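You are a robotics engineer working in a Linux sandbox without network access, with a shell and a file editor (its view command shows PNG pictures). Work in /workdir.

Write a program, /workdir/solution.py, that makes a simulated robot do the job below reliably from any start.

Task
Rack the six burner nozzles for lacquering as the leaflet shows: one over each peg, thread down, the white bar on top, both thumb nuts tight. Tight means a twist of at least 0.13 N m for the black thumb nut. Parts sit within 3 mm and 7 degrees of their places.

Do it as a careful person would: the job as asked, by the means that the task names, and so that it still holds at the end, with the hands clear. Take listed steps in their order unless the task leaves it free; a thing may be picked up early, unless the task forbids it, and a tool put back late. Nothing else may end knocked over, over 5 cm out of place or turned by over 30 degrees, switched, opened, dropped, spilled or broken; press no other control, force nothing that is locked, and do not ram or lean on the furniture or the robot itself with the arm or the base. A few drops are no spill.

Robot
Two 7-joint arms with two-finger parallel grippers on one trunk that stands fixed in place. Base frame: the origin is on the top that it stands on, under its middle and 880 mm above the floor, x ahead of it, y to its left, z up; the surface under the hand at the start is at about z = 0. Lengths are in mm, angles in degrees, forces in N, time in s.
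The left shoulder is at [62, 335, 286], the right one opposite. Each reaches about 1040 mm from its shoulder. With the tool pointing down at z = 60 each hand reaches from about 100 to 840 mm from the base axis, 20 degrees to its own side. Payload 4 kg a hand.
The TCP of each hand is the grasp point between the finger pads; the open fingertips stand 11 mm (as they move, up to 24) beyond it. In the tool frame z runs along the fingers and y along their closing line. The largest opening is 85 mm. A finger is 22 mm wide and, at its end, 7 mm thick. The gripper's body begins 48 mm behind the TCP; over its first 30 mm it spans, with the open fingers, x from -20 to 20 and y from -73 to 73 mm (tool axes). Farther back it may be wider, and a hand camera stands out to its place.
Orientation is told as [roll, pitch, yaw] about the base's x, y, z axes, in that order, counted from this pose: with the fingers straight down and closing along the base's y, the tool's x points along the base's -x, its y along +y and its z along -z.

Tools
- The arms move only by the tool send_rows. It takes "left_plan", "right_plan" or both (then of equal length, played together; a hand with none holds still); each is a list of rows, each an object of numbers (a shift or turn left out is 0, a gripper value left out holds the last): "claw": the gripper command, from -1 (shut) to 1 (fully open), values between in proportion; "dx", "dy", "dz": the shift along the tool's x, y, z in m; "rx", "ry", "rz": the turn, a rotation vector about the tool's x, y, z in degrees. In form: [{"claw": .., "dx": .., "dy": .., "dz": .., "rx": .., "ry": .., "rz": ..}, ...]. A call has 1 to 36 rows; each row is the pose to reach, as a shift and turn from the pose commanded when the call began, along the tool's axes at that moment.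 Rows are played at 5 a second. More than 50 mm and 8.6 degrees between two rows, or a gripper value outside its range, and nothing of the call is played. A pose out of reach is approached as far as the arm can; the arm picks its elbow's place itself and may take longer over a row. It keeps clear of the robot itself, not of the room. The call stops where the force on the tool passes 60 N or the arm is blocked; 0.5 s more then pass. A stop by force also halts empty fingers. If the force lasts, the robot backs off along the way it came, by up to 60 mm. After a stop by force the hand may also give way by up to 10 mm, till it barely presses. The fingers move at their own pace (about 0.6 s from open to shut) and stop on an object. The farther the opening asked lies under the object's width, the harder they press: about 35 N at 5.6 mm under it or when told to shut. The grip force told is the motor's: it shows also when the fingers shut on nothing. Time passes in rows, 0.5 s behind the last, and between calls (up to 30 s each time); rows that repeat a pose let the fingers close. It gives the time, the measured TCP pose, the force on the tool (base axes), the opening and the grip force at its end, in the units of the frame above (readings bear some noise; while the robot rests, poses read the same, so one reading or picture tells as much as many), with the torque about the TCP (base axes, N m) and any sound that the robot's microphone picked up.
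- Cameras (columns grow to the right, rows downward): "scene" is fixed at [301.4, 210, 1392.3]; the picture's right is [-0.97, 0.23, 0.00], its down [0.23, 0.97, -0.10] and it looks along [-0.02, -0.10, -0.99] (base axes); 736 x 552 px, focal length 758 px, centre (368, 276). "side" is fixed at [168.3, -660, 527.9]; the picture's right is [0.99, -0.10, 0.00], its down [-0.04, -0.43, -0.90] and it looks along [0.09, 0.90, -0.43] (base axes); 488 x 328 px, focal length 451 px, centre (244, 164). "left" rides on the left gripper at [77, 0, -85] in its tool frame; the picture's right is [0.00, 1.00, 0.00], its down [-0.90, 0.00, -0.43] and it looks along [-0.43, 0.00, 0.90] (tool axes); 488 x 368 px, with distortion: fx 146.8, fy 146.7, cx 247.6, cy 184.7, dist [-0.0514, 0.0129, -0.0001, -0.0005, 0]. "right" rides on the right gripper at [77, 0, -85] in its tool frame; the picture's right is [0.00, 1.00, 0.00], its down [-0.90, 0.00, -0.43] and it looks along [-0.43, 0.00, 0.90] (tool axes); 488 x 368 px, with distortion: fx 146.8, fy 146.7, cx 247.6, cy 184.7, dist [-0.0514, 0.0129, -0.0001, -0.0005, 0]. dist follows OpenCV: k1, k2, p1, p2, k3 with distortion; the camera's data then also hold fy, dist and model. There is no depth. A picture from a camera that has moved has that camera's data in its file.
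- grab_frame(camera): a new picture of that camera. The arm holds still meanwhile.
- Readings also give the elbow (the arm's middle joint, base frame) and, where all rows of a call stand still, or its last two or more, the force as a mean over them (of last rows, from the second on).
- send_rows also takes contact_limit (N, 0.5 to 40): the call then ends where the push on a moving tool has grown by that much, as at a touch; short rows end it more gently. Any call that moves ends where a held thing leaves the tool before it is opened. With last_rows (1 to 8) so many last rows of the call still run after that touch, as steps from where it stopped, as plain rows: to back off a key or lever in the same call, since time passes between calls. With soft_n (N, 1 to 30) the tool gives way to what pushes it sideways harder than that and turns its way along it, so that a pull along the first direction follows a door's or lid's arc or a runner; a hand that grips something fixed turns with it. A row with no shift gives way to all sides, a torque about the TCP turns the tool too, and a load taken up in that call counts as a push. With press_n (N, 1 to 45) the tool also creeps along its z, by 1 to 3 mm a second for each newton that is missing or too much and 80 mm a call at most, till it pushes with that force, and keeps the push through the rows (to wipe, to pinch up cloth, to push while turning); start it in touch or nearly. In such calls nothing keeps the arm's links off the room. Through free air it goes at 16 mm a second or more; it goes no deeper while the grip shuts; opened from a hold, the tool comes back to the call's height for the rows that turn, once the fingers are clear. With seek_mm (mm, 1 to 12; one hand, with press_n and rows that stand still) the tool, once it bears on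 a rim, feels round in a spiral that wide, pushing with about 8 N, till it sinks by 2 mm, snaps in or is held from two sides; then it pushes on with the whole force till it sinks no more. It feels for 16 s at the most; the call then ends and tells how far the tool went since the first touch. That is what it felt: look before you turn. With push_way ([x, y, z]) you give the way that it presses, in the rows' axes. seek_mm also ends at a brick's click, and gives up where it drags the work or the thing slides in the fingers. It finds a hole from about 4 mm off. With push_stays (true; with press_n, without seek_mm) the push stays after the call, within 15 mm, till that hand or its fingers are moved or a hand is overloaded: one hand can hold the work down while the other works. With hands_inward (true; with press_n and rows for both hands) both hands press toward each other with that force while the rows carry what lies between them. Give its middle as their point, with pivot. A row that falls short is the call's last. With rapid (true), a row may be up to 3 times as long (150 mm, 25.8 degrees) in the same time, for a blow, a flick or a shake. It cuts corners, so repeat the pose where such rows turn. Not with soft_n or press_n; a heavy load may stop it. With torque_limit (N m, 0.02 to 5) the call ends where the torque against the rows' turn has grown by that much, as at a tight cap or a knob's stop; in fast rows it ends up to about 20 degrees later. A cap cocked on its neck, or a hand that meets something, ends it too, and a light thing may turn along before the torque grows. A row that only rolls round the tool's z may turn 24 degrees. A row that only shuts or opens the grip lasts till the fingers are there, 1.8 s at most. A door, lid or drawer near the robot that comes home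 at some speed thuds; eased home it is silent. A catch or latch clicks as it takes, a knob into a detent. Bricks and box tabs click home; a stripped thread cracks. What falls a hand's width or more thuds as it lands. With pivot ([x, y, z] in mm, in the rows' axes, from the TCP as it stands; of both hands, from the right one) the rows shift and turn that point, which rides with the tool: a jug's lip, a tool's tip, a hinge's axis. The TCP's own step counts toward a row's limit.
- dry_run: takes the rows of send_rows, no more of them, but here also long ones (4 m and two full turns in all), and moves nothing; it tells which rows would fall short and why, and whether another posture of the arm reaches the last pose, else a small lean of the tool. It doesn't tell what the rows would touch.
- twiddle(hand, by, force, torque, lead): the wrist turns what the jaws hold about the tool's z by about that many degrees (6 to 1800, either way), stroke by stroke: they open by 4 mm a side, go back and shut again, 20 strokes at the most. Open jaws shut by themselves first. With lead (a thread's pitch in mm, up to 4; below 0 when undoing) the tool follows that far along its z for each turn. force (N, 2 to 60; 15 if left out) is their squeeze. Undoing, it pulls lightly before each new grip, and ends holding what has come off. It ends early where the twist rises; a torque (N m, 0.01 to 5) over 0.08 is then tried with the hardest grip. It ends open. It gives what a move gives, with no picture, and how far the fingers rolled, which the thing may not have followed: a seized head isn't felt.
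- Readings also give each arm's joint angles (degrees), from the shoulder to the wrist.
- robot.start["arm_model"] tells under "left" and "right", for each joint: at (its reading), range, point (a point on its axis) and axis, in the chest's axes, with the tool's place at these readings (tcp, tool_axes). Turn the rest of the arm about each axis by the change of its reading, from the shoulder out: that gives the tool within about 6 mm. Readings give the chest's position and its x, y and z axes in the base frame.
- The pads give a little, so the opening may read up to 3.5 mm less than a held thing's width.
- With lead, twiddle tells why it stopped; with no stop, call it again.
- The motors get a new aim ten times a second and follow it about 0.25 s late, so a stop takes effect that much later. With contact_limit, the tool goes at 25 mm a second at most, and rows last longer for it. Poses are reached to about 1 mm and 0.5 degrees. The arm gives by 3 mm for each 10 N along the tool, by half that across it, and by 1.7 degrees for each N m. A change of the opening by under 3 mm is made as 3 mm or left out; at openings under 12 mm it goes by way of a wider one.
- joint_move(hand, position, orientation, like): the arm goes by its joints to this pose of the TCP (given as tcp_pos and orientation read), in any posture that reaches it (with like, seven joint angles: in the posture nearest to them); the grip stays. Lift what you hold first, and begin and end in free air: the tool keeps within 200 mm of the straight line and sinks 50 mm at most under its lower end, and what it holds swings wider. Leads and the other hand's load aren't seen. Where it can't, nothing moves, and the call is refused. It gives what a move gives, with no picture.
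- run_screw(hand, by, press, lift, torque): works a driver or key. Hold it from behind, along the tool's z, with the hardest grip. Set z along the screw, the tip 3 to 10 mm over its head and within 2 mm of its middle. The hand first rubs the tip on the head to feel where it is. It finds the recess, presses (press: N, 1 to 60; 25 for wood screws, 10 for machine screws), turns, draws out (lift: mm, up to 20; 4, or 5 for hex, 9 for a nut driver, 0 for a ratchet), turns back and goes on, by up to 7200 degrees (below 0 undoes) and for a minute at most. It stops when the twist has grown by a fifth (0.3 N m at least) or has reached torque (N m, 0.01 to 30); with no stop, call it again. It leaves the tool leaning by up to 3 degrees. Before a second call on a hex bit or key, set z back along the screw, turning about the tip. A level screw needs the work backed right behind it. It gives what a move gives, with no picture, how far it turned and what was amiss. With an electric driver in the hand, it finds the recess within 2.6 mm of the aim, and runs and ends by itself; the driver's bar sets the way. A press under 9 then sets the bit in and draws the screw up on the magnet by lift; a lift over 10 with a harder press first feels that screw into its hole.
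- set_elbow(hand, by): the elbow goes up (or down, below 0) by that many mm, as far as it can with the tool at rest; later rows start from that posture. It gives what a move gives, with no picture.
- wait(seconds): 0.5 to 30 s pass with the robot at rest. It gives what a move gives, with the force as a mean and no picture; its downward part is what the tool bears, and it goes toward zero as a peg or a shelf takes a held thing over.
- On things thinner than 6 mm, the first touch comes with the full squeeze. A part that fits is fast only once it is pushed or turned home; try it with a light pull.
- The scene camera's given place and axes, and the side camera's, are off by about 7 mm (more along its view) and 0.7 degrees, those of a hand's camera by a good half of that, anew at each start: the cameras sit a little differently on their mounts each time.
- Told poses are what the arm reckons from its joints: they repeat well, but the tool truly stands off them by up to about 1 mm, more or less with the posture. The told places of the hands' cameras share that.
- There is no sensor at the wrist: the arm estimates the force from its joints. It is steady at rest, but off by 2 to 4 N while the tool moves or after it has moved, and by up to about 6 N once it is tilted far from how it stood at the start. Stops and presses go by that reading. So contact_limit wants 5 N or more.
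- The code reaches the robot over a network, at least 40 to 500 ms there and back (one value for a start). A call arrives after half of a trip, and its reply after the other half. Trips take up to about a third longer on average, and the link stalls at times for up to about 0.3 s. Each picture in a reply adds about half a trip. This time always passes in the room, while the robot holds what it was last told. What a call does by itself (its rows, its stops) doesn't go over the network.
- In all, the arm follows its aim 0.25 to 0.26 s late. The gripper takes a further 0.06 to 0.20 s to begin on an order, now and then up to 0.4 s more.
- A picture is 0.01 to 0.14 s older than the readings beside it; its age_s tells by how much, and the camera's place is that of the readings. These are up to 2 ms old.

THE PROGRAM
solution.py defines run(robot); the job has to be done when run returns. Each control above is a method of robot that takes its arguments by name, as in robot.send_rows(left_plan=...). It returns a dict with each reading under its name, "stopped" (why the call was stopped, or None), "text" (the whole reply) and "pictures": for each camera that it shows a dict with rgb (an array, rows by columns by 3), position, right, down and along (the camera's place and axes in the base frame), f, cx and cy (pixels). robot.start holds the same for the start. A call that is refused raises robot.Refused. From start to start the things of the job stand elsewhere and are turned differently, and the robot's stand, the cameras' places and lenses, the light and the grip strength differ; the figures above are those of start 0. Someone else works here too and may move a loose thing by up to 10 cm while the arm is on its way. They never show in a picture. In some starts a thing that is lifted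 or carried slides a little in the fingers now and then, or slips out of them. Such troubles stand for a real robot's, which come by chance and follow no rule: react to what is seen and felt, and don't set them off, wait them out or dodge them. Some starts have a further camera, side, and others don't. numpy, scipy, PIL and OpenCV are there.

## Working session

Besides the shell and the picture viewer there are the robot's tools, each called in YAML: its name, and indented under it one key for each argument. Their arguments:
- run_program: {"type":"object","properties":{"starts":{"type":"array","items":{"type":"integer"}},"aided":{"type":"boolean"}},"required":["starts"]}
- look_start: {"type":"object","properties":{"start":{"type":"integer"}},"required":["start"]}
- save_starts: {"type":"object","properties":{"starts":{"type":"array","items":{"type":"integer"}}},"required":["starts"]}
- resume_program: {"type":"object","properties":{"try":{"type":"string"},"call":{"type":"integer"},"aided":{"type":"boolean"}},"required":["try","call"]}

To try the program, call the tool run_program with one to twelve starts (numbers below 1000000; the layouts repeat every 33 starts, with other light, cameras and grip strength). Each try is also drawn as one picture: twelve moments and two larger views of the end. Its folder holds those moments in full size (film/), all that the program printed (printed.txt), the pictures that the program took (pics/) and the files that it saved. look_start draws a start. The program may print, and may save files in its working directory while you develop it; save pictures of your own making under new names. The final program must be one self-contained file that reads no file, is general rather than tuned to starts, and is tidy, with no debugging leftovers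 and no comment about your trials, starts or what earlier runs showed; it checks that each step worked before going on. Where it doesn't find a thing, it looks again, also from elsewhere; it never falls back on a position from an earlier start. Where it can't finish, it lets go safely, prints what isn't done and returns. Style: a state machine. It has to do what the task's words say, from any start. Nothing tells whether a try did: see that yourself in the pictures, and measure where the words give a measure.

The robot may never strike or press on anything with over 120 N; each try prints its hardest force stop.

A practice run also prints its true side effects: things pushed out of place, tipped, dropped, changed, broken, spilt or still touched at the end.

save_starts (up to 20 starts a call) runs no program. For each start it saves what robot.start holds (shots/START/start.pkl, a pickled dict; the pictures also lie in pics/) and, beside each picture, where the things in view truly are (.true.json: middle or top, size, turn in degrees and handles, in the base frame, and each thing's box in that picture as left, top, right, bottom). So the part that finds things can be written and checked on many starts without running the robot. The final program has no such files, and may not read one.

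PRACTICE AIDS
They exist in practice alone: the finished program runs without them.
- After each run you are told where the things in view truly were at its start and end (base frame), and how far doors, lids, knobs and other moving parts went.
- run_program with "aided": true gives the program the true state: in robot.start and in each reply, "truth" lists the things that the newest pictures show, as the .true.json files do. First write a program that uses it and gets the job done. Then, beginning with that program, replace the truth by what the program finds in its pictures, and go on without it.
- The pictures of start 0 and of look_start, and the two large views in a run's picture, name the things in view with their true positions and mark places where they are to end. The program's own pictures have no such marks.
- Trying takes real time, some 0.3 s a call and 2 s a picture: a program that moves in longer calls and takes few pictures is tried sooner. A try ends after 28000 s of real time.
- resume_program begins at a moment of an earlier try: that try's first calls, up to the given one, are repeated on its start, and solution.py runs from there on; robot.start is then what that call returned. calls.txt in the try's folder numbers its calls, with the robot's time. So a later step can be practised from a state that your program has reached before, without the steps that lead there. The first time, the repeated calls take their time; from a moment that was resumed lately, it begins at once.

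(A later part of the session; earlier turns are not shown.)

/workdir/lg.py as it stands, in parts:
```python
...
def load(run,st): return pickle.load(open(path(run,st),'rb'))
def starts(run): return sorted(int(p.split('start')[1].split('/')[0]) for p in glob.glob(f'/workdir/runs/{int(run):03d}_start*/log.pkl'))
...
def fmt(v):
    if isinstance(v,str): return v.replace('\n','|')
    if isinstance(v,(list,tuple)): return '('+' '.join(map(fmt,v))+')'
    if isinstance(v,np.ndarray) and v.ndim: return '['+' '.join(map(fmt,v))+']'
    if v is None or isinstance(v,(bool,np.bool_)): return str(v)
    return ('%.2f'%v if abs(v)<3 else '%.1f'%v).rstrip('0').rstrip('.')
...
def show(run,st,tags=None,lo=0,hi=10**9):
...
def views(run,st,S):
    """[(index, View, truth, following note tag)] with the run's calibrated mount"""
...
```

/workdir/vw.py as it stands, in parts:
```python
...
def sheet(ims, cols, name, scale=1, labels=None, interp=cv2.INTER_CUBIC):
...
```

run_program:
  starts: [6,7,8,10,11,12,13,14,15,16,19,20]
  aided: true

```text
start 6: the program ran to its end; ended at 814 s after 280 calls; force stops 0; side effects: none; picture: runs/014_start6/film.png
truly, at the start (base frame, mm): steel lacquering rack middle [206.0, 79.0, 33.0], turned -90.0 degrees; burner nozzle middle [110.0, 59.0, 17.0], turned 12.0 degrees; burner nozzle middle [277.0, 45.0, 17.0], turned -35.0 degrees; burner nozzle middle [430.0, -164.0, 17.0], turned 17.0 degrees; burner nozzle middle [447.0, -80.0, 17.0], turned -179.0 degrees; burner nozzle middle [338.0, 37.0, 17.0], turned 74.0 degrees; burner nozzle middle [284.0, -40.0, 17.0], turned 0.0 degrees; white keeper bar middle [362.0, 102.0, 23.0], turned -1.0 degrees; black thumb nut middle [318.0, 156.0, 17.0], turned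 89.0 degrees; black thumb nut middle [408.0, 155.0, 17.0], turned 89.0 degrees; cleaner lid middle [388.0, 337.0, 223.0], turned -91.0 degrees; 17 mm spanner middle [649.0, -71.0, 408.0], turned 166.0 degrees; ultrasonic cleaner middle [388.0, 337.0, 105.0], turned -91.0 degrees; nozzle rack leaflet middle [564.0, -70.0, 115.0], turned -89.0 degrees; ultrasonic cleaner plug middle [686.0, 374.0, 170.0], turned -91.0 degrees; 19 mm spanner middle [647.0, -299.0, 399.0], turned 167.0 degrees
truly, at the end (base frame, mm): steel lacquering rack middle [205.0, 79.0, 33.0], turned -90.0 degrees; burner nozzle middle [206.0, 134.0, 28.0], turned 11.0 degrees; burner nozzle middle [205.0, 68.0, 28.0], turned -35.0 degrees; burner nozzle middle [206.0, 112.0, 28.0], turned 17.0 degrees; burner nozzle middle [206.0, 46.0, 28.0], turned -105.0 degrees; burner nozzle middle [205.0, 24.0, 28.0], turned 73.0 degrees; burner nozzle middle [205.0, 90.0, 28.0], turned -1.0 degrees; white keeper bar middle [206.0, 78.0, 48.0], turned -91.0 degrees; black thumb nut middle [205.0, 1.0, 60.0], turned -134.0 degrees; black thumb nut middle [206.0, 157.0, 61.0], turned 168.0 degrees; cleaner timer middle [290.0, 266.0, 61.0], turned to 0.0 degrees (shut 0.0, open 270.0); wire basket middle [210.0, 299.0, 47.0], turned -91.0 degrees; cleaner lid middle [388.0, 337.0, 223.0], turned -91.0 degrees; nozzle rack parts board middle [362.0, 127.0, 10.0], turned -1.0 degrees; ultrasonic cleaner middle [388.0, 337.0, 105.0], turned -91.0 degrees; domed cap middle [337.0, -36.0, 15.0], turned -171.0 degrees
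truly, parts that move: cleaner timer turns from 0 (shut) to 270 (open) degrees: 0 at the start, 0 to 0 on the way, 0 at the end

start 7: the program ran to its end; ended at 518 s after 217 calls; force stops 0; side effects: none; picture: runs/014_start7/film.png
truly, at the start (base frame, mm): steel lacquering rack middle [230.0, 122.0, 33.0], turned -75.0 degrees; burner nozzle middle [471.0, 138.0, 17.0], turned 105.0 degrees; burner nozzle middle [411.0, 132.0, 17.0], turned -102.0 degrees; burner nozzle middle [349.0, 116.0, 17.0], turned -56.0 degrees; burner nozzle middle [498.0, 17.0, 17.0], turned -173.0 degrees; burner nozzle middle [459.0, 74.0, 17.0], turned 87.0 degrees; burner nozzle middle [489.0, -81.0, 17.0], turned 130.0 degrees; white keeper bar middle [381.0, 188.0, 23.0], turned 7.0 degrees; black thumb nut middle [330.0, 236.0, 17.0], turned 97.0 degrees; black thumb nut middle [420.0, 247.0, 17.0], turned 97.0 degrees; cleaner lid middle [375.0, 425.0, 223.0], turned -83.0 degrees; ultrasonic cleaner plug middle [666.0, 501.0, 170.0], turned -83.0 degrees; ultrasonic cleaner middle [375.0, 425.0, 105.0], turned -83.0 degrees; lid middle [331.0, 626.0, 164.0], turned -83.0 degrees; ultrasonic cleaner cord middle [581.0, 493.0, 30.0]; air chamber middle [422.0, -6.0, 21.0], turned 9.0 degrees
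truly, at the end (base frame, mm): steel lacquering rack middle [230.0, 121.0, 33.0], turned -75.0 degrees; burner nozzle middle [221.0, 152.0, 28.0], turned 106.0 degrees; burner nozzle middle [228.0, 131.0, 28.0], turned -101.0 degrees; burner nozzle middle [240.0, 89.0, 28.0], turned -55.0 degrees; burner nozzle middle [233.0, 110.0, 28.0], turned 127.0 degrees; burner nozzle middle [245.0, 68.0, 28.0], turned 87.0 degrees; burner nozzle middle [216.0, 174.0, 28.0], turned 130.0 degrees; white keeper bar middle [231.0, 121.0, 50.0], turned -74.0 degrees; black thumb nut middle [251.0, 46.0, 60.0], turned -126.0 degrees; black thumb nut middle [420.0, 247.0, 17.0], turned 97.0 degrees; air chamber middle [406.0, 73.0, 21.0], turned -75.0 degrees; nozzle rack parts board middle [378.0, 213.0, 10.0], turned 7.0 degrees; air chamber middle [411.0, 35.0, 21.0], turned -155.0 degrees; domed cap middle [375.0, 48.0, 15.0], turned -164.0 degrees; air chamber middle [386.0, 8.0, 15.0], turned -164.0 degrees; air chamber middle [422.0, -6.0, 21.0], turned 9.0 degrees
truly, parts that move: cleaner timer turns from 0 (shut) to 270 (open) degrees: 0 at the start, 0 to 0 on the way, 0 at the end
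Not done: a nut is out of reach

start 8: the program ran to its end; ended at 73 s after 70 calls; force stops 0; side effects: none; picture: runs/014_start8/film.png
truly, at the start (base frame, mm): steel lacquering rack middle [214.0, 203.0, 33.0], turned -85.0 degrees; burner nozzle middle [183.0, 64.0, 17.0], turned -178.0 degrees; burner nozzle middle [159.0, 156.0, 17.0], turned -101.0 degrees; burner nozzle middle [352.0, -3.0, 17.0], turned -22.0 degrees; burner nozzle middle [339.0, 152.0, 17.0], turned -5.0 degrees; burner nozzle middle [223.0, 85.0, 17.0], turned -111.0 degrees; burner nozzle middle [428.0, 141.0, 17.0], turned 179.0 degrees; white keeper bar middle [361.0, 230.0, 23.0], turned 7.0 degrees; black thumb nut middle [310.0, 277.0, 17.0], turned 97.0 degrees; black thumb nut middle [399.0, 288.0, 17.0], turned 97.0 degrees; cleaner lid middle [355.0, 466.0, 223.0], turned -83.0 degrees; ultrasonic cleaner plug middle [646.0, 542.0, 170.0], turned -83.0 degrees; ultrasonic cleaner middle [355.0, 466.0, 105.0], turned -83.0 degrees; lid middle [310.0, 667.0, 164.0], turned -83.0 degrees; air chamber middle [401.0, 36.0, 21.0], turned 9.0 degrees; air chamber middle [408.0, 0.0, 21.0], turned -28.0 degrees
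truly, at the end (base frame, mm): steel lacquering rack middle [214.0, 203.0, 33.0], turned -85.0 degrees; burner nozzle middle [183.0, 64.0, 17.0], turned -178.0 degrees; burner nozzle middle [159.0, 156.0, 17.0], turned -101.0 degrees; burner nozzle middle [352.0, -3.0, 17.0], turned -22.0 degrees; burner nozzle middle [491.0, 147.0, 8.0], turned -18.0 degrees; burner nozzle middle [223.0, 85.0, 17.0], turned -111.0 degrees; burner nozzle middle [219.0, 148.0, 28.0], turned 180.0 degrees; white keeper bar middle [361.0, 230.0, 23.0], turned 7.0 degrees; black thumb nut middle [310.0, 277.0, 17.0], turned 97.0 degrees; black thumb nut middle [399.0, 288.0, 17.0], turned 97.0 degrees; threaded pipe nipple middle [245.0, 44.0, 6.0], turned -66.0 degrees; threaded pipe nipple middle [255.0, 32.0, 6.0], turned -73.0 degrees; threaded pipe nipple middle [206.0, 22.0, 6.0], turned -70.0 degrees; threaded pipe nipple middle [261.0, 20.0, 6.0], turned -74.0 degrees; threaded pipe nipple middle [213.0, 11.0, 6.0], turned -70.0 degrees; domed cap middle [354.0, 90.0, 15.0], turned -164.0 degrees
Not done: nozzle lost

start 10: the program ran to its end; ended at 711 s after 283 calls; force stops 0; side effects: none; picture: runs/014_start10/film.png
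truly, at the start (base frame, mm): steel lacquering rack middle [266.0, 86.0, 33.0], turned -95.0 degrees; burner nozzle middle [329.0, -61.0, 17.0], turned 67.0 degrees; burner nozzle middle [390.0, 29.0, 17.0], turned 11.0 degrees; burner nozzle middle [203.0, 72.0, 17.0], turned -58.0 degrees; burner nozzle middle [479.0, 9.0, 17.0], turned -87.0 degrees; burner nozzle middle [213.0, -24.0, 17.0], turned 5.0 degrees; burner nozzle middle [347.0, -122.0, 17.0], turned -115.0 degrees; white keeper bar middle [420.0, 103.0, 23.0], turned -5.0 degrees; black thumb nut middle [380.0, 160.0, 17.0], turned 85.0 degrees; black thumb nut middle [469.0, 152.0, 17.0], turned 85.0 degrees; cleaner lid middle [463.0, 335.0, 223.0], turned -95.0 degrees; air chamber middle [418.0, -132.0, 21.0], turned -40.0 degrees; air chamber middle [414.0, -175.0, 21.0], turned -128.0 degrees; air chamber middle [419.0, -96.0, 21.0], turned -3.0 degrees; domed cap middle [371.0, -194.0, 26.0], turned -95.0 degrees; air chamber middle [418.0, -53.0, 21.0], turned -167.0 degrees
truly, at the end (base frame, mm): steel lacquering rack middle [266.0, 87.0, 33.0], turned -95.0 degrees; burner nozzle middle [271.0, 141.0, 28.0], turned 65.0 degrees; burner nozzle middle [263.0, 53.0, 28.0], turned 11.0 degrees; burner nozzle middle [269.0, 119.0, 28.0], turned -58.0 degrees; burner nozzle middle [266.0, 97.0, 28.0], turned -88.0 degrees; burner nozzle middle [264.0, 76.0, 28.0], turned 5.0 degrees; burner nozzle middle [261.0, 32.0, 28.0], turned -116.0 degrees; white keeper bar middle [266.0, 86.0, 48.0], turned -95.0 degrees; black thumb nut middle [259.0, 9.0, 60.0], turned -134.0 degrees; black thumb nut middle [273.0, 164.0, 61.0], turned 148.0 degrees; cleaner timer middle [360.0, 272.0, 61.0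], turned to 0.0 degrees (shut 0.0, open 270.0); wire basket middle [283.0, 311.0, 47.0], turned -95.0 degrees; cleaner lid middle [463.0, 335.0, 223.0], turned -95.0 degrees; nozzle rack parts board middle [422.0, 128.0, 10.0], turned -5.0 degrees; ultrasonic cleaner middle [463.0, 335.0, 105.0], turned -95.0 degrees; air chamber middle [420.0, -15.0, 21.0], turned -87.0 degrees
truly, parts that move: cleaner timer turns from 0 (shut) to 270 (open) degrees: 0 at the start, 0 to 0 on the way, 0 at the end

start 11: the program ran to its end; ended at 414 s after 218 calls; force stops 0; side effects: none; picture: runs/014_start11/film.png
truly, at the start (base frame, mm): steel lacquering rack middle [227.0, 139.0, 33.0], turned -76.0 degrees; burner nozzle middle [403.0, 90.0, 17.0], turned -80.0 degrees; burner nozzle middle [470.0, -6.0, 17.0], turned -63.0 degrees; burner nozzle middle [302.0, 98.0, 17.0], turned 135.0 degrees; burner nozzle middle [344.0, 102.0, 17.0], turned 128.0 degrees; burner nozzle middle [367.0, -74.0, 17.0], turned -23.0 degrees; burner nozzle middle [457.0, 54.0, 17.0], turned -127.0 degrees; white keeper bar middle [381.0, 166.0, 23.0], turned 6.0 degrees; black thumb nut middle [331.0, 214.0, 17.0], turned 96.0 degrees; black thumb nut middle [421.0, 223.0, 17.0], turned 96.0 degrees; cleaner lid middle [381.0, 402.0, 223.0], turned -84.0 degrees; ultrasonic cleaner middle [381.0, 402.0, 105.0], turned -84.0 degrees; lid middle [341.0, 604.0, 164.0], turned -84.0 degrees; ultrasonic cleaner plug middle [674.0, 471.0, 170.0], turned -84.0 degrees; air chamber middle [417.0, -30.0, 21.0], turned 8.0 degrees; air chamber middle [423.0, -66.0, 21.0], turned -29.0 degrees
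truly, at the end (base frame, mm): steel lacquering rack middle [227.0, 139.0, 33.0], turned -76.0 degrees; burner nozzle middle [225.0, 149.0, 28.0], turned -76.0 degrees; burner nozzle middle [214.0, 192.0, 28.0], turned -63.0 degrees; burner nozzle middle [230.0, 128.0, 28.0], turned 135.0 degrees; burner nozzle middle [235.0, 107.0, 28.0], turned 128.0 degrees; burner nozzle middle [240.0, 86.0, 28.0], turned -23.0 degrees; burner nozzle middle [219.0, 171.0, 28.0], turned -126.0 degrees; white keeper bar middle [227.0, 139.0, 50.0], turned -76.0 degrees; black thumb nut middle [246.0, 63.0, 60.0], turned -132.0 degrees; black thumb nut middle [421.0, 223.0, 17.0], turned 96.0 degrees; air chamber middle [403.0, 49.0, 21.0], turned -76.0 degrees; nozzle rack parts board middle [379.0, 191.0, 10.0], turned 6.0 degrees; domed cap middle [371.0, 25.0, 15.0], turned -165.0 degrees; air chamber middle [408.0, 12.0, 21.0], turned -156.0 degrees; air chamber middle [382.0, -14.0, 15.0], turned -165.0 degrees; air chamber middle [417.0, -30.0, 21.0], turned 8.0 degrees
truly, parts that move: cleaner timer turns from 0 (shut) to 270 (open) degrees: 0 at the start, 0 to 0 on the way, 0 at the end
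Not done: a nut is out of reach

start 12: the program ran to its end; ended at 37 s after 39 calls; force stops 0; side effects: none; picture: runs/014_start12/film.png
truly, at the start (base frame, mm): steel lacquering rack middle [204.0, 83.0, 33.0], turned -100.0 degrees; burner nozzle middle [268.0, 17.0, 17.0], turned 55.0 degrees; burner nozzle middle [429.0, -183.0, 17.0], turned 117.0 degrees; burner nozzle middle [279.0, -43.0, 17.0], turned 7.0 degrees; burner nozzle middle [400.0, 24.0, 17.0], turned 174.0 degrees; burner nozzle middle [434.0, -107.0, 17.0], turned -90.0 degrees; burner nozzle middle [309.0, -151.0, 17.0], turned -102.0 degrees; white keeper bar middle [369.0, 84.0, 23.0], turned -4.0 degrees; black thumb nut middle [328.0, 140.0, 17.0], turned 86.0 degrees; black thumb nut middle [418.0, 134.0, 17.0], turned 86.0 degrees; cleaner lid middle [407.0, 317.0, 223.0], turned -94.0 degrees; 19 mm spanner middle [632.0, -332.0, 399.0], turned 164.0 degrees; 17 mm spanner middle [647.0, -104.0, 408.0], turned 163.0 degrees; ultrasonic cleaner middle [407.0, 317.0, 105.0], turned -94.0 degrees; ultrasonic cleaner plug middle [707.0, 338.0, 170.0], turned -94.0 degrees; cleaner timer middle [306.0, 251.0, 61.0], turned to 0.0 degrees (shut 0.0, open 270.0)
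truly, at the end (base frame, mm): steel lacquering rack middle [204.0, 83.0, 33.0], turned -100.0 degrees; burner nozzle middle [268.0, 17.0, 17.0], turned 55.0 degrees; burner nozzle middle [429.0, -183.0, 17.0], turned 117.0 degrees; burner nozzle middle [279.0, -43.0, 17.0], turned 7.0 degrees; burner nozzle middle [400.0, 24.0, 17.0], turned 174.0 degrees; burner nozzle middle [434.0, -107.0, 17.0], turned -90.0 degrees; burner nozzle middle [309.0, -151.0, 17.0], turned -102.0 degrees; white keeper bar middle [369.0, 84.0, 23.0], turned -4.0 degrees; black thumb nut middle [328.0, 140.0, 17.0], turned 86.0 degrees; black thumb nut middle [418.0, 134.0, 17.0], turned 86.0 degrees; threaded pipe nipple middle [241.0, -142.0, 6.0], turned -84.0 degrees; threaded pipe nipple middle [240.0, -129.0, 6.0], turned -85.0 degrees; threaded pipe nipple middle [243.0, -154.0, 6.0], turned -84.0 degrees; threaded pipe nipple middle [233.0, -117.0, 6.0], turned -84.0 degrees; threaded pipe nipple middle [244.0, -167.0, 6.0], turned -82.0 degrees; threaded pipe nipple middle [232.0, -104.0, 6.0], turned -84.0 degrees
truly, parts that move: cleaner timer turns from 0 (shut) to 270 (open) degrees: 0 at the start, 0 to 0 on the way, 0 at the end
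Not done: no calibration

start 13: the program ran to its end; ended at 632 s after 247 calls; force stops 0; side effects: none; picture: runs/014_start13/film.png
truly, at the start (base frame, mm): steel lacquering rack middle [263.0, 128.0, 33.0], turned -98.0 degrees; burner nozzle middle [165.0, 100.0, 17.0], turned -42.0 degrees; burner nozzle middle [220.0, 13.0, 17.0], turned 99.0 degrees; burner nozzle middle [472.0, 25.0, 17.0], turned 105.0 degrees; burner nozzle middle [334.0, -66.0, 17.0], turned -95.0 degrees; burner nozzle middle [448.0, -62.0, 17.0], turned -105.0 degrees; burner nozzle middle [346.0, -134.0, 17.0], turned -101.0 degrees; white keeper bar middle [411.0, 99.0, 23.0], turned -8.0 degrees; black thumb nut middle [374.0, 158.0, 17.0], turned 82.0 degrees; black thumb nut middle [463.0, 145.0, 17.0], turned 82.0 degrees; cleaner lid middle [470.0, 345.0, 223.0], turned -98.0 degrees; ultrasonic cleaner middle [470.0, 345.0, 105.0], turned -98.0 degrees; cleaner timer middle [363.0, 288.0, 61.0], turned to 0.0 degrees (shut 0.0, open 270.0); air chamber middle [400.0, -83.0, 21.0], turned -6.0 degrees; air chamber middle [397.0, -119.0, 21.0], turned -43.0 degrees; nozzle rack leaflet middle [605.0, -60.0, 115.0], turned -97.0 degrees
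truly, at the end (base frame, mm): steel lacquering rack middle [262.0, 129.0, 33.0], turned -99.0 degrees; burner nozzle middle [271.0, 184.0, 28.0], turned -73.0 degrees; burner nozzle middle [267.0, 161.0, 28.0], turned 98.0 degrees; burner nozzle middle [254.0, 75.0, 28.0], turned 104.0 degrees; burner nozzle middle [264.0, 140.0, 28.0], turned -20.0 degrees; burner nozzle middle [261.0, 118.0, 28.0], turned -105.0 degrees; burner nozzle middle [257.0, 96.0, 28.0], turned -131.0 degrees; white keeper bar middle [263.0, 128.0, 48.0], turned -99.0 degrees; black thumb nut middle [251.0, 52.0, 60.0], turned -141.0 degrees; black thumb nut middle [274.0, 206.0, 61.0], turned -180.0 degrees; cleaner timer middle [363.0, 288.0, 61.0], turned to 0.0 degrees (shut 0.0, open 270.0); wire basket middle [289.0, 331.0, 47.0], turned -98.0 degrees; cleaner lid middle [470.0, 345.0, 223.0], turned -98.0 degrees; nozzle rack parts board middle [415.0, 124.0, 10.0], turned -8.0 degrees; ultrasonic cleaner middle [470.0, 345.0, 105.0], turned -98.0 degrees; air chamber middle [406.0, -3.0, 21.0], turned -90.0 degrees
truly, parts that move: cleaner timer turns from 0 (shut) to 270 (open) degrees: 0 at the start, 0 to 0 on the way, 0 at the end
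Not done: the rack is out of reach

start 14: the program ran to its end; ended at 276 s after 219 calls; force stops 0; side effects: nr nut0 on the floor; picture: runs/014_start14/film.png
truly, at the start (base frame, mm): steel lacquering rack middle [222.0, 106.0, 33.0], turned -94.0 degrees; burner nozzle middle [306.0, 51.0, 17.0], turned -152.0 degrees; burner nozzle middle [446.0, -7.0, 17.0], turned -82.0 degrees; burner nozzle middle [362.0, 76.0, 17.0], turned 145.0 degrees; burner nozzle middle [464.0, -57.0, 17.0], turned 70.0 degrees; burner nozzle middle [298.0, 6.0, 17.0], turned -114.0 degrees; burner nozzle middle [336.0, -84.0, 17.0], turned -103.0 degrees; white keeper bar middle [387.0, 146.0, 23.0], turned -3.0 degrees; black thumb nut middle [344.0, 201.0, 17.0], turned 87.0 degrees; black thumb nut middle [434.0, 197.0, 17.0], turned 87.0 degrees; cleaner lid middle [421.0, 380.0, 223.0], turned -93.0 degrees; air chamber middle [391.0, -132.0, 21.0], turned -126.0 degrees; air chamber middle [394.0, -89.0, 21.0], turned -38.0 degrees; domed cap middle [349.0, -153.0, 26.0], turned -93.0 degrees; domed cap middle [348.0, -183.0, 25.0], turned -93.0 degrees; air chamber middle [394.0, -52.0, 21.0], turned -1.0 degrees
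truly, at the end (base frame, mm): 
truly, parts that move: cleaner timer turns from 0 (shut) to 270 (open) degrees: 0 at the start, 0 to 0 on the way, 0 at the end
Not done: nut missed

start 15: the program ran to its end; ended at 492 s after 224 calls; force stops 0; side effects: none; picture: runs/014_start15/film.png
truly, at the start (base frame, mm): steel lacquering rack middle [200.0, 189.0, 33.0], turned -91.0 degrees; burner nozzle middle [267.0, 84.0, 17.0], turned -98.0 degrees; burner nozzle middle [263.0, 126.0, 17.0], turned -171.0 degrees; burner nozzle middle [412.0, 106.0, 17.0], turned -63.0 degrees; burner nozzle middle [430.0, -76.0, 17.0], turned -6.0 degrees; burner nozzle middle [285.0, 35.0, 17.0], turned -76.0 degrees; burner nozzle middle [313.0, 142.0, 17.0], turned -95.0 degrees; white keeper bar middle [346.0, 222.0, 23.0], turned 3.0 degrees; black thumb nut middle [298.0, 273.0, 17.0], turned 93.0 degrees; black thumb nut middle [388.0, 278.0, 17.0], turned 93.0 degrees; cleaner lid middle [355.0, 458.0, 223.0], turned -87.0 degrees; ultrasonic cleaner middle [355.0, 458.0, 105.0], turned -87.0 degrees; cleaner timer middle [262.0, 381.0, 61.0], turned to 0.0 degrees (shut 0.0, open 270.0); 17 mm spanner middle [644.0, 70.0, 408.0], turned 170.0 degrees; air chamber middle [374.0, 26.0, 21.0], turned 5.0 degrees; air chamber middle [366.0, 67.0, 21.0], turned -159.0 degrees
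truly, at the end (base frame, mm): steel lacquering rack middle [199.0, 188.0, 33.0], turned -91.0 degrees; burner nozzle middle [200.0, 243.0, 28.0], turned -98.0 degrees; burner nozzle middle [199.0, 177.0, 28.0], turned -172.0 degrees; burner nozzle middle [199.0, 155.0, 28.0], turned -64.0 degrees; burner nozzle middle [200.0, 221.0, 28.0], turned -6.0 degrees; burner nozzle middle [200.0, 199.0, 28.0], turned -76.0 degrees; burner nozzle middle [199.0, 133.0, 28.0], turned -94.0 degrees; white keeper bar middle [199.0, 188.0, 50.0], turned -90.0 degrees; black thumb nut middle [198.0, 110.0, 60.0], turned -131.0 degrees; black thumb nut middle [330.0, 260.0, 17.0], turned 90.0 degrees; cleaner lid middle [355.0, 458.0, 223.0], turned -87.0 degrees; nozzle rack parts board middle [345.0, 247.0, 10.0], turned 3.0 degrees; cleaner timer middle [262.0, 381.0, 61.0], turned to 0.0 degrees (shut 0.0, open 270.0); ultrasonic cleaner middle [355.0, 458.0, 105.0], turned -87.0 degrees; air chamber middle [363.0, 105.0, 21.0], turned -79.0 degrees; domed cap middle [330.0, 83.0, 15.0], turned -167.0 degrees
truly, parts that move: cleaner timer turns from 0 (shut) to 270 (open) degrees: 0 at the start, 0 to 0 on the way, 0 at the end
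Not done: nut missed

start 16: the program ran to its end; ended at 31 s after 36 calls; force stops 0; side effects: none; picture: runs/014_start16/film.png
truly, at the start (base frame, mm): steel lacquering rack middle [275.0, 173.0, 33.0], turned -98.0 degrees; burner nozzle middle [487.0, -89.0, 17.0], turned 177.0 degrees; burner nozzle middle [481.0, 48.0, 17.0], turned -118.0 degrees; burner nozzle middle [336.0, 117.0, 17.0], turned -17.0 degrees; burner nozzle middle [188.0, 67.0, 17.0], turned -19.0 degrees; burner nozzle middle [344.0, -49.0, 17.0], turned -98.0 degrees; burner nozzle middle [459.0, -29.0, 17.0], turned -103.0 degrees; white keeper bar middle [420.0, 173.0, 23.0], turned -8.0 degrees; black thumb nut middle [383.0, 231.0, 17.0], turned 82.0 degrees; black thumb nut middle [472.0, 219.0, 17.0], turned 82.0 degrees; cleaner lid middle [474.0, 403.0, 223.0], turned -98.0 degrees; air chamber middle [410.0, -26.0, 21.0], turned -6.0 degrees; air chamber middle [411.0, 16.0, 21.0], turned -170.0 degrees; air chamber middle [408.0, -62.0, 21.0], turned -43.0 degrees; air chamber middle [379.0, -3.0, 15.0], turned -178.0 degrees; air chamber middle [415.0, 54.0, 21.0], turned -90.0 degrees
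truly, at the end (base frame, mm): steel lacquering rack middle [275.0, 173.0, 33.0], turned -98.0 degrees; burner nozzle middle [487.0, -89.0, 17.0], turned 177.0 degrees; burner nozzle middle [481.0, 48.0, 17.0], turned -118.0 degrees; burner nozzle middle [336.0, 117.0, 17.0], turned -17.0 degrees; burner nozzle middle [188.0, 67.0, 17.0], turned -19.0 degrees; burner nozzle middle [344.0, -49.0, 17.0], turned -98.0 degrees; burner nozzle middle [459.0, -29.0, 17.0], turned -103.0 degrees; white keeper bar middle [420.0, 173.0, 23.0], turned -8.0 degrees; black thumb nut middle [383.0, 231.0, 17.0], turned 82.0 degrees; black thumb nut middle [472.0, 219.0, 17.0], turned 82.0 degrees; threaded pipe nipple middle [277.0, -44.0, 6.0], turned -88.0 degrees; threaded pipe nipple middle [276.0, -31.0, 6.0], turned -89.0 degrees; threaded pipe nipple middle [278.0, -57.0, 6.0], turned -88.0 degrees; threaded pipe nipple middle [271.0, -18.0, 6.0], turned -88.0 degrees; threaded pipe nipple middle [278.0, -70.0, 6.0], turned -86.0 degrees; threaded pipe nipple middle [270.0, -6.0, 6.0], turned -88.0 degrees
Not done: no calibration

start 19: the program ran to its end; ended at 836 s after 280 calls; force stops 0; side effects: none; picture: runs/014_start19/film.png
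truly, at the start (base frame, mm): steel lacquering rack middle [244.0, 62.0, 33.0], turned -90.0 degrees; burner nozzle middle [471.0, -49.0, 17.0], turned 104.0 degrees; burner nozzle middle [479.0, -7.0, 17.0], turned -76.0 degrees; burner nozzle middle [435.0, 11.0, 17.0], turned -57.0 degrees; burner nozzle middle [316.0, 7.0, 17.0], turned 156.0 degrees; burner nozzle middle [476.0, -128.0, 17.0], turned -77.0 degrees; burner nozzle middle [357.0, 10.0, 17.0], turned 104.0 degrees; white keeper bar middle [412.0, 87.0, 23.0], turned -6.0 degrees; black thumb nut middle [373.0, 144.0, 17.0], turned 84.0 degrees; black thumb nut middle [462.0, 135.0, 17.0], turned 84.0 degrees; cleaner lid middle [458.0, 319.0, 223.0], turned -96.0 degrees; lid middle [458.0, 525.0, 164.0], turned -96.0 degrees; ultrasonic cleaner middle [458.0, 319.0, 105.0], turned -96.0 degrees; ultrasonic cleaner plug middle [758.0, 330.0, 170.0], turned -96.0 degrees; bottle of cleaning concentrate middle [458.0, 525.0, 84.0], turned -96.0 degrees; cleaner timer middle [354.0, 256.0, 61.0], turned to 0.0 degrees (shut 0.0, open 270.0)
truly, at the end (base frame, mm): steel lacquering rack middle [244.0, 62.0, 33.0], turned -91.0 degrees; burner nozzle middle [244.0, 94.0, 28.0], turned 104.0 degrees; burner nozzle middle [245.0, 117.0, 28.0], turned -77.0 degrees; burner nozzle middle [244.0, 51.0, 28.0], turned -58.0 degrees; burner nozzle middle [244.0, 73.0, 28.0], turned 155.0 degrees; burner nozzle middle [244.0, 7.0, 28.0], turned -79.0 degrees; burner nozzle middle [244.0, 29.0, 28.0], turned 103.0 degrees; white keeper bar middle [245.0, 61.0, 48.0], turned -91.0 degrees; black thumb nut middle [243.0, -16.0, 60.0], turned -141.0 degrees; black thumb nut middle [245.0, 140.0, 61.0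], turned 169.0 degrees; cleaner timer middle [354.0, 256.0, 61.0], turned to 0.0 degrees (shut 0.0, open 270.0); wire basket middle [277.0, 296.0, 47.0], turned -96.0 degrees; nozzle rack parts board middle [415.0, 112.0, 10.0], turned -6.0 degrees; cleaner lid middle [458.0, 319.0, 223.0], turned -96.0 degrees; threaded pipe nipple middle [259.0, -70.0, 6.0], turned -78.0 degrees; domed cap middle [375.0, -49.0, 15.0], turned -176.0 degrees
truly, parts that move: cleaner timer turns from 0 (shut) to 270 (open) degrees: 0 at the start, 0 to 0 on the way, 0 at the end

start 20: the program ran to its end; ended at 646 s after 247 calls; force stops 0; side effects: none; picture: runs/014_start20/film.png
truly, at the start (base frame, mm): steel lacquering rack middle [248.0, 123.0, 33.0], turned -92.0 degrees; burner nozzle middle [295.0, 4.0, 17.0], turned 90.0 degrees; burner nozzle middle [321.0, -33.0, 17.0], turned 143.0 degrees; burner nozzle middle [466.0, -107.0, 17.0], turned 37.0 degrees; burner nozzle middle [339.0, 55.0, 17.0], turned 128.0 degrees; burner nozzle middle [195.0, -18.0, 17.0], turned 16.0 degrees; burner nozzle middle [455.0, 55.0, 17.0], turned 107.0 degrees; white keeper bar middle [396.0, 121.0, 23.0], turned 0.0 degrees; black thumb nut middle [351.0, 174.0, 17.0], turned 90.0 degrees; black thumb nut middle [441.0, 175.0, 17.0], turned 90.0 degrees; cleaner lid middle [429.0, 362.0, 223.0], turned -91.0 degrees; ultrasonic cleaner plug middle [728.0, 395.0, 170.0], turned -91.0 degrees; ultrasonic cleaner middle [429.0, 362.0, 105.0], turned -91.0 degrees; air chamber middle [412.0, -71.0, 21.0], turned 1.0 degrees; air chamber middle [414.0, -108.0, 21.0], turned -36.0 degrees; lid middle [413.0, 567.0, 164.0], turned -91.0 degrees
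truly, at the end (base frame, mm): steel lacquering rack middle [248.0, 124.0, 33.0], turned -92.0 degrees; burner nozzle middle [250.0, 179.0, 28.0], turned 89.0 degrees; burner nozzle middle [249.0, 157.0, 28.0], turned 142.0 degrees; burner nozzle middle [247.0, 91.0, 28.0], turned 38.0 degrees; burner nozzle middle [248.0, 135.0, 28.0], turned 128.0 degrees; burner nozzle middle [248.0, 113.0, 28.0], turned 16.0 degrees; burner nozzle middle [246.0, 70.0, 28.0], turned 108.0 degrees; white keeper bar middle [248.0, 123.0, 48.0], turned -92.0 degrees; black thumb nut middle [245.0, 46.0, 60.0], turned -138.0 degrees; black thumb nut middle [251.0, 202.0, 61.0], turned -105.0 degrees; cleaner timer middle [330.0, 292.0, 61.0], turned to 0.0 degrees (shut 0.0, open 270.0); wire basket middle [250.0, 326.0, 47.0], turned -91.0 degrees; cleaner lid middle [429.0, 362.0, 223.0], turned -91.0 degrees; nozzle rack parts board middle [396.0, 146.0, 10.0], turned 0.0 degrees; ultrasonic cleaner middle [429.0, 362.0, 105.0], turned -91.0 degrees; air chamber middle [408.0, 9.0, 21.0], turned -83.0 degrees
truly, parts that move: cleaner timer turns from 0 (shut) to 270 (open) degrees: 0 at the start, 0 to 0 on the way, 0 at the end
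Not done: the rack is out of reach
```

```bash
cd /workdir; python lg.py 14 8 | tail -12 | cut -c1-200;  python lg.py 14 14 | tail -42 | cut -c1-170; python lg.py 14 15 | tail -7 | cut -c1-170
```

```text
57   pic nz[-1.2 0.1 -27.3] y180 t1
58 52s rack [214.2 202.5 -84.7] 0.88 -0.39
62   pic nz[-0.2 -0.3 -27.1] y180 t1
63 55s over 15.7 [0.1 -0.24 0] 1.91
65 58s in [-0.31 0.51 54.9 -0.14 -0.01 0.1] [0.5 1.1 2.2]
71 62s hover [338.3 152] [0.22 0.45] 2.3 -84.7 0
75   pic nz[-0.1 0.3 -26.8] y-5 t1
76 67s grip 16 [0.98 -0.37 9.8] 1.59
77   STOP stopped in row 4 (right hand): the held thing left the tool; the comma [337.8 151.7 109.6]
80   pic nz[270.3 21.5 -117.4] y-18 t89
81 71s rack [214.2 202.9 -84.7] 1 -0.37
83   pic nz[269.9 20.9 -193.3] y-18 t89
145   pic nz[-0.6 -0.4 -27.2] y-114 t0
146 146s grip 15.6 [-1.01 -0.31 10.2] 1.87
150   pic nz[-0.1 -0.6 -27.1] y-114 t0
151 150s rack [222 106.6 -93.6] 1 -0.19
155   pic nz[-0.2 -1.2 -26.7] y-114 t0
156 154s over 15.6 [-0.27 -0.13 0] 1.57
158 158s in [0.02 -0.3 54.9 -0.12 -0.09 0.21] [0.8 2.1 1.1]
164 163s hover [446.1 -6.5] [-0.38 -0.35] 1.64 -93.6 0
168   pic nz[-0.7 -0.6 -27.3] y-82 t1
169 168s grip 16.1 [-0.37 -0.5 10.3] 1.58
173   pic nz[-0.2 -0.2 -28] y-82 t1
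174 174s rack [222.3 106.6 -93.6] 1 -0.19
178   pic nz[-0.5 -0.7 -27.2] y-82 t1
179 179s over 16.1 [0.8 0.03 -0] 1.55
181 183s in [-0.21 0.25 55.3 -0.12 -0.09 0.11] [-0.8 2.5 2.6]
187 188s bar 1 [387.1 145.9 -2.78] 1 0.44
193   pic bar[-0.4 -0.1 -19.1] y-3 t0
194 196s bar grip 20 [78.1 -0.03 15.1 -77.3 -0.69 15.1] ((3.1 0.03) (2.62 0.04))
198   pic bar[-0.9 -0.4 -19.1] y-4 t0
199 200s rack [222.1 106.9 -93.6] 0.91 -0.05
203   pic bar[-0.7 -0.2 -18.9] y-93 t0
204 206s bar over 20 [-0.21 0.85 -0 -1.02 0.51 0]
206 210s bar in [-0.22 0.3 67.3 0.09 0.01 0.2] [0.6 2.2 5.5]
212 216s rack [221.8 106.9 -93.5] 1 -0.1
216 218s nut [344.2 200.9 25] 1.17
220   pic nut[-0.4 4.1 -42.7] y87 t0
221 226s nut hover [0.35 0.83 0] 0.53
224   pic nut[0.1 3.5 -22] y87 t0
225 230s nut grip 22 [0.07 -0 14.4] [-1.26 0.44 14.7] 0.41
229   pic nut[-0.7 -1.1 -22.1] y86 t14
230 234s rack [222.4 106.7 -93.6] 1 -0.25
234   pic nut[-0.4 3.4 -21.8] y87 t0
235 238s nut over 22 [-1.94 0.06 14.9] 1.17
236   STOP stopped in row 10 (right hand): the force on the tool changed by as mu [217.3 26.1 93.8]
237 241s nut on [-0.05 0.64 -2.19 -0.02 -0.11 -0.2] [1.5 2 0.5]
243 246s nut height [220.4 23 74] 0.04
245   STOP the jaws are shut, and hold nothing [217.3 29.2 88.8]
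246 251s twiddle 0 0 [-0.2 0.33 88.8 0.01 0.09 -0.18]
253 256s rack [222.6 106.7 -93.7] 1 -0.27
261 262s nut [434.4 196.9 25] 2.07
266 269s nut hover [-0.03 0.43 0] 0.14
270 273s nut grip 0 [-0.25 -0 14.5] [4.5 -0.46 13.3] -0.29
251 430s twiddle 2160 5 [-1.5 0.08 81.1 -0.92 1.65 -1.15]
253   STOP the twist at the wrist rose to the torque asked for [197.4 110 81.5]
254 465s twiddle 2361 4 [-1.6 -0.32 81.5 18.6 1.14 -1.43]
261 471s rack [199.2 187.9 -90.9] 0.97 -0.53
269 478s nut [388 278.2 25] 2.43
274 484s nut hover [-0.44 2.27 0] 0.18
278 488s nut grip 0 [0.24 0 14.4] [-4.6 0.31 15.6] 0
```

View /workdir/runs/014_start14/film.png

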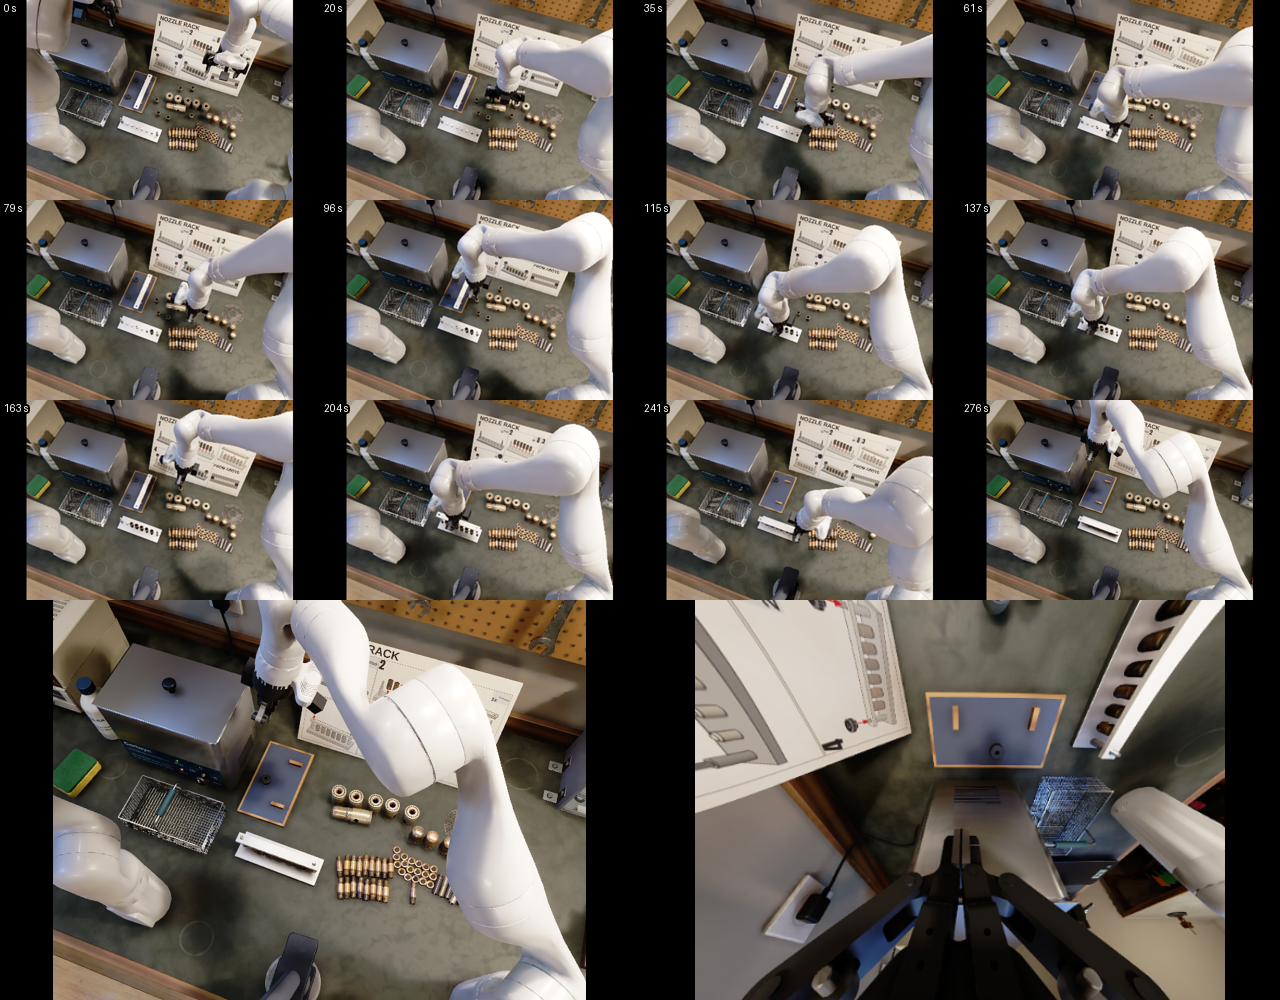

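```bash
cd /workdir && python - <<'E'
from lg import *; from vw import *; import solution as S
for st in (6,10,13,19,20):
    print('==',st); s=''
    for e in load(14,st):
        if e.get('tag')=='twiddle': s+=' T%d'%e['values'][0]; last=e['values'][2]
        if e.get('tag')=='nut on': s+='\non'+fmt(e['values'][0][2])
        if e['call']=='grab_frame':
            n=sorted([t for t in e['truth'] if 'thumb' in t['name'] and 55<t['centre'][2]<70],key=lambda t:t['centre'][1])
            r=[t for t in e['truth'] if 'steel' in t['name']]
            if n and r: s+=' '+'/'.join('%s%d'%('AB'[t['centre'][1]>r[0]['centre'][1]],t['yaw']-r[0]['yaw']) for t in n)
    print(s, fmt(last))
for st in (7,11,13,20):
    print(st,[e['text'][:170] for e in load(14,st)[-12:] if e['call']=='dry_run'][-2:])
for run in (13,14):
  for st in starts(run):
    L=load(run,st); print(st,[fmt(e['values'][1][0]) for e in L if e.get('tag')=='over'],[fmt(e['values'][0][2]) for e in L if e.get('tag') in('bar in','nut on')],[fmt(e['values'][1][:2]) for e in L if e.get('tag')=='nut over'])
ims=[]
for st in (12,16):
    show(14,st,['find']); ims+=[v.rgb[:230] for v in views(14,st,S)[:6]]
sheet(ims,3,'a')
E
```

```text
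== 6

on-8 A180 T720 T1440 T2160 T2358 A-46 A-46 A-46 A-46 A-46 A-46 A-46
on-2.61 A-46/B178 T720 T1440 T2051 A-45/B264 A-45/B264 A-45/B264 T0 A-44/B265 A-44/B265 T2 A-44/B259 A-44/B259 T1 A-44/B259 A-44/B259 T2 A-44/B258 A-44/B258 [0.37 -0.09 82.3 -6.6 -0.13 0.05]
== 10

on-7.8 A181 T720 T1440 T2160 T2358 A-41 A-41 A-41 A-41 A-41 A-41 A-41
on-7.6 A-41/B180 T720 T1440 T2050 T2052 A-39/B256 A-39/B256 A-39/B256 T0 A-39/B256 A-39/B256 T2 A-39/B251 A-39/B251 T2 A-39/B251 A-39/B251 T2 A-39/B243 A-39/B243 [0.05 -0.23 82.3 -8.1 0.38 0.11]
== 13

on-2.49 A180 T720 T1440 T2160 T2343 A-44 A-44 A-44 A-44 A-44 A-44 A-44
on-7.9 A-44/B180 T720 T1440 T2043 A-42/B-81 A-42/B-81 [0.22 0.36 81.6 80 0.51 -1.53]
== 19

on-7.9 A175 T720 T1440 T2160 T2366 A-56 A-56 A-56 A-56 A-56 A-56 A-56
on-7.7 A-55/B174 T720 T1386 T1867 A-51/B-57 A-51/B-57 A-51/B-57 T2 A-51/B-57 A-51/B-57 T2 A-51/B-66 A-51/B-66 T1 A-50/B-66 A-50/B-66 T28 A-50/B260 A-50/B260 [-0.05 -0.35 82.6 25.5 0.17 0.25]
== 20

on-7.6 A182 T720 T1440 T2160 T2357 A-48 A-48 A-48 A-48 A-48 A-48 A-48
on-1.61 A-48 A-48/B182 T720 T1404 T1871 A-46/B-13 A-46/B-13 [-0.14 -0.5 82.7 97.9 1.23 -0.35]
7 ['right hand would fall short: row 6, 7, 8 (row 6: joint 7 at its end (1 is at the shoulder); short by 0.0 mm and 7.0 degrees; another posture of the arm reaches the last p', 'right hand would fall short: row 8, 9, 10 (row 8: joint 7 at its end (1 is at the shoulder); short by 40.0 mm and 1.0 degrees; another posture of the arm reaches the last']
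11 ['right hand would fall short: row 6, 7, 8 (row 6: joint 7 at its end (1 is at the shoulder); short by 2.0 mm and 3.0 degrees; another posture of the arm reaches the last p', 'right hand would fall short: row 8, 9, 10 (row 8: joint 7 at its end (1 is at the shoulder); short by 19.0 mm and 0.0 degrees; another posture of the arm reaches the last']
13 []
20 []
1 ['0.08', '-0.82', '-0.35', '-0.42', '-0.57', '-0.11'] [] []
2 ['-0.61', '0.19', '-0.45', '-0.18', '-0.26', '-0.37'] ['67', '-7.8', '-8.1'] ['[-1.46 0.69]', '[-0.57 0.42]']
3 ['-0.19', '0.22', '-0.53', '-0.78', '-0.54', '0.52'] ['67.1', '-7.9', '-8'] ['[-1.53 0.32]', '[-0.98 -0.22]']
4 ['-0.11', '0.11', '0.05', '0.07', '0.51', '0.06'] ['67', '-7.9', '-2.69'] ['[-0.52 -0.17]', '[0.53 0.2]']
5 ['0.45', '0.16', '-0.27', '-0.17', '-0.33', '0.08'] ['66.9', '-8', '-7.7'] ['[-1.08 -0.16]', '[-1.1 -0.16]']
6 [] [] []
6 ['-0.87', '-1.24', '-0.14', '-0.07', '-0.55', '-0.66'] ['67', '-8', '-2.61'] ['[0.39 0.35]', '[-1.59 0.29]']
7 ['0.3', '-0.07', '-0.56', '-0.96', '3', '-0.25'] ['67.1', '-7.9'] ['[-1.19 0.12]']
8 ['0.1'] [] []
10 ['-0.09', '-0.34', '-0.47', '-0.48', '-0.16', '-0.33'] ['67.4', '-7.8', '-7.6'] ['[-1.12 0.39]', '[-0.87 0.63]']
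11 ['0.21', '0.41', '0.27', '3.7', '0.3', '-0.26'] ['69.1', '-8.1'] ['[-0.76 -0.06]']
12 [] [] []
13 ['-0.35', '-0.28', '0.4', '0.04', '-0.21', '-0.09'] ['67.3', '-2.49', '-7.9'] ['[-1.37 0.18]', '[-1.99 0.09]']
14 ['-0.53', '0', '-0.64', '-0.34', '-0.27', '0.8'] ['67.3', '-2.19'] ['[-1.94 0.06]']
15 ['-0.62', '0.57', '0.15', '-0.63', '0.32', '-0.43'] ['66.5', '-7.9'] ['[-0.74 -0.17]']
16 [] [] []
19 ['-0.74', '0.52', '-0.61', '-0.51', '-0.37', '-0.15'] ['67.2', '-7.9', '-7.7'] ['[-0.66 0.14]', '[-0.44 0.41]']
20 ['0.03', '-0.22', '0.03', '-0.32', '-0.13', '-0.18'] ['67.3', '-7.6', '-1.61'] ['[-0.87 0.38]', '[-1.66 0.19]']
6 12s find rack 0.52 [206.1 90.1 80]
7 12s find board 0.74 [378.1 110.3 -2.5]
10 14s find rack 0.43 [219.3 202.7 87.5]
11 14s find board 0.16 [377.3 107.8 -2.5]
14 18s find rack 0.66 [205.3 85.3 82.5]
15 18s find board 0.79 [378.2 115.1 -2.5]
7 10s find rack 0.95 [283.8 169.9 82.5]
8 10s find board 0.81 [432 192.7 -7.5]
```

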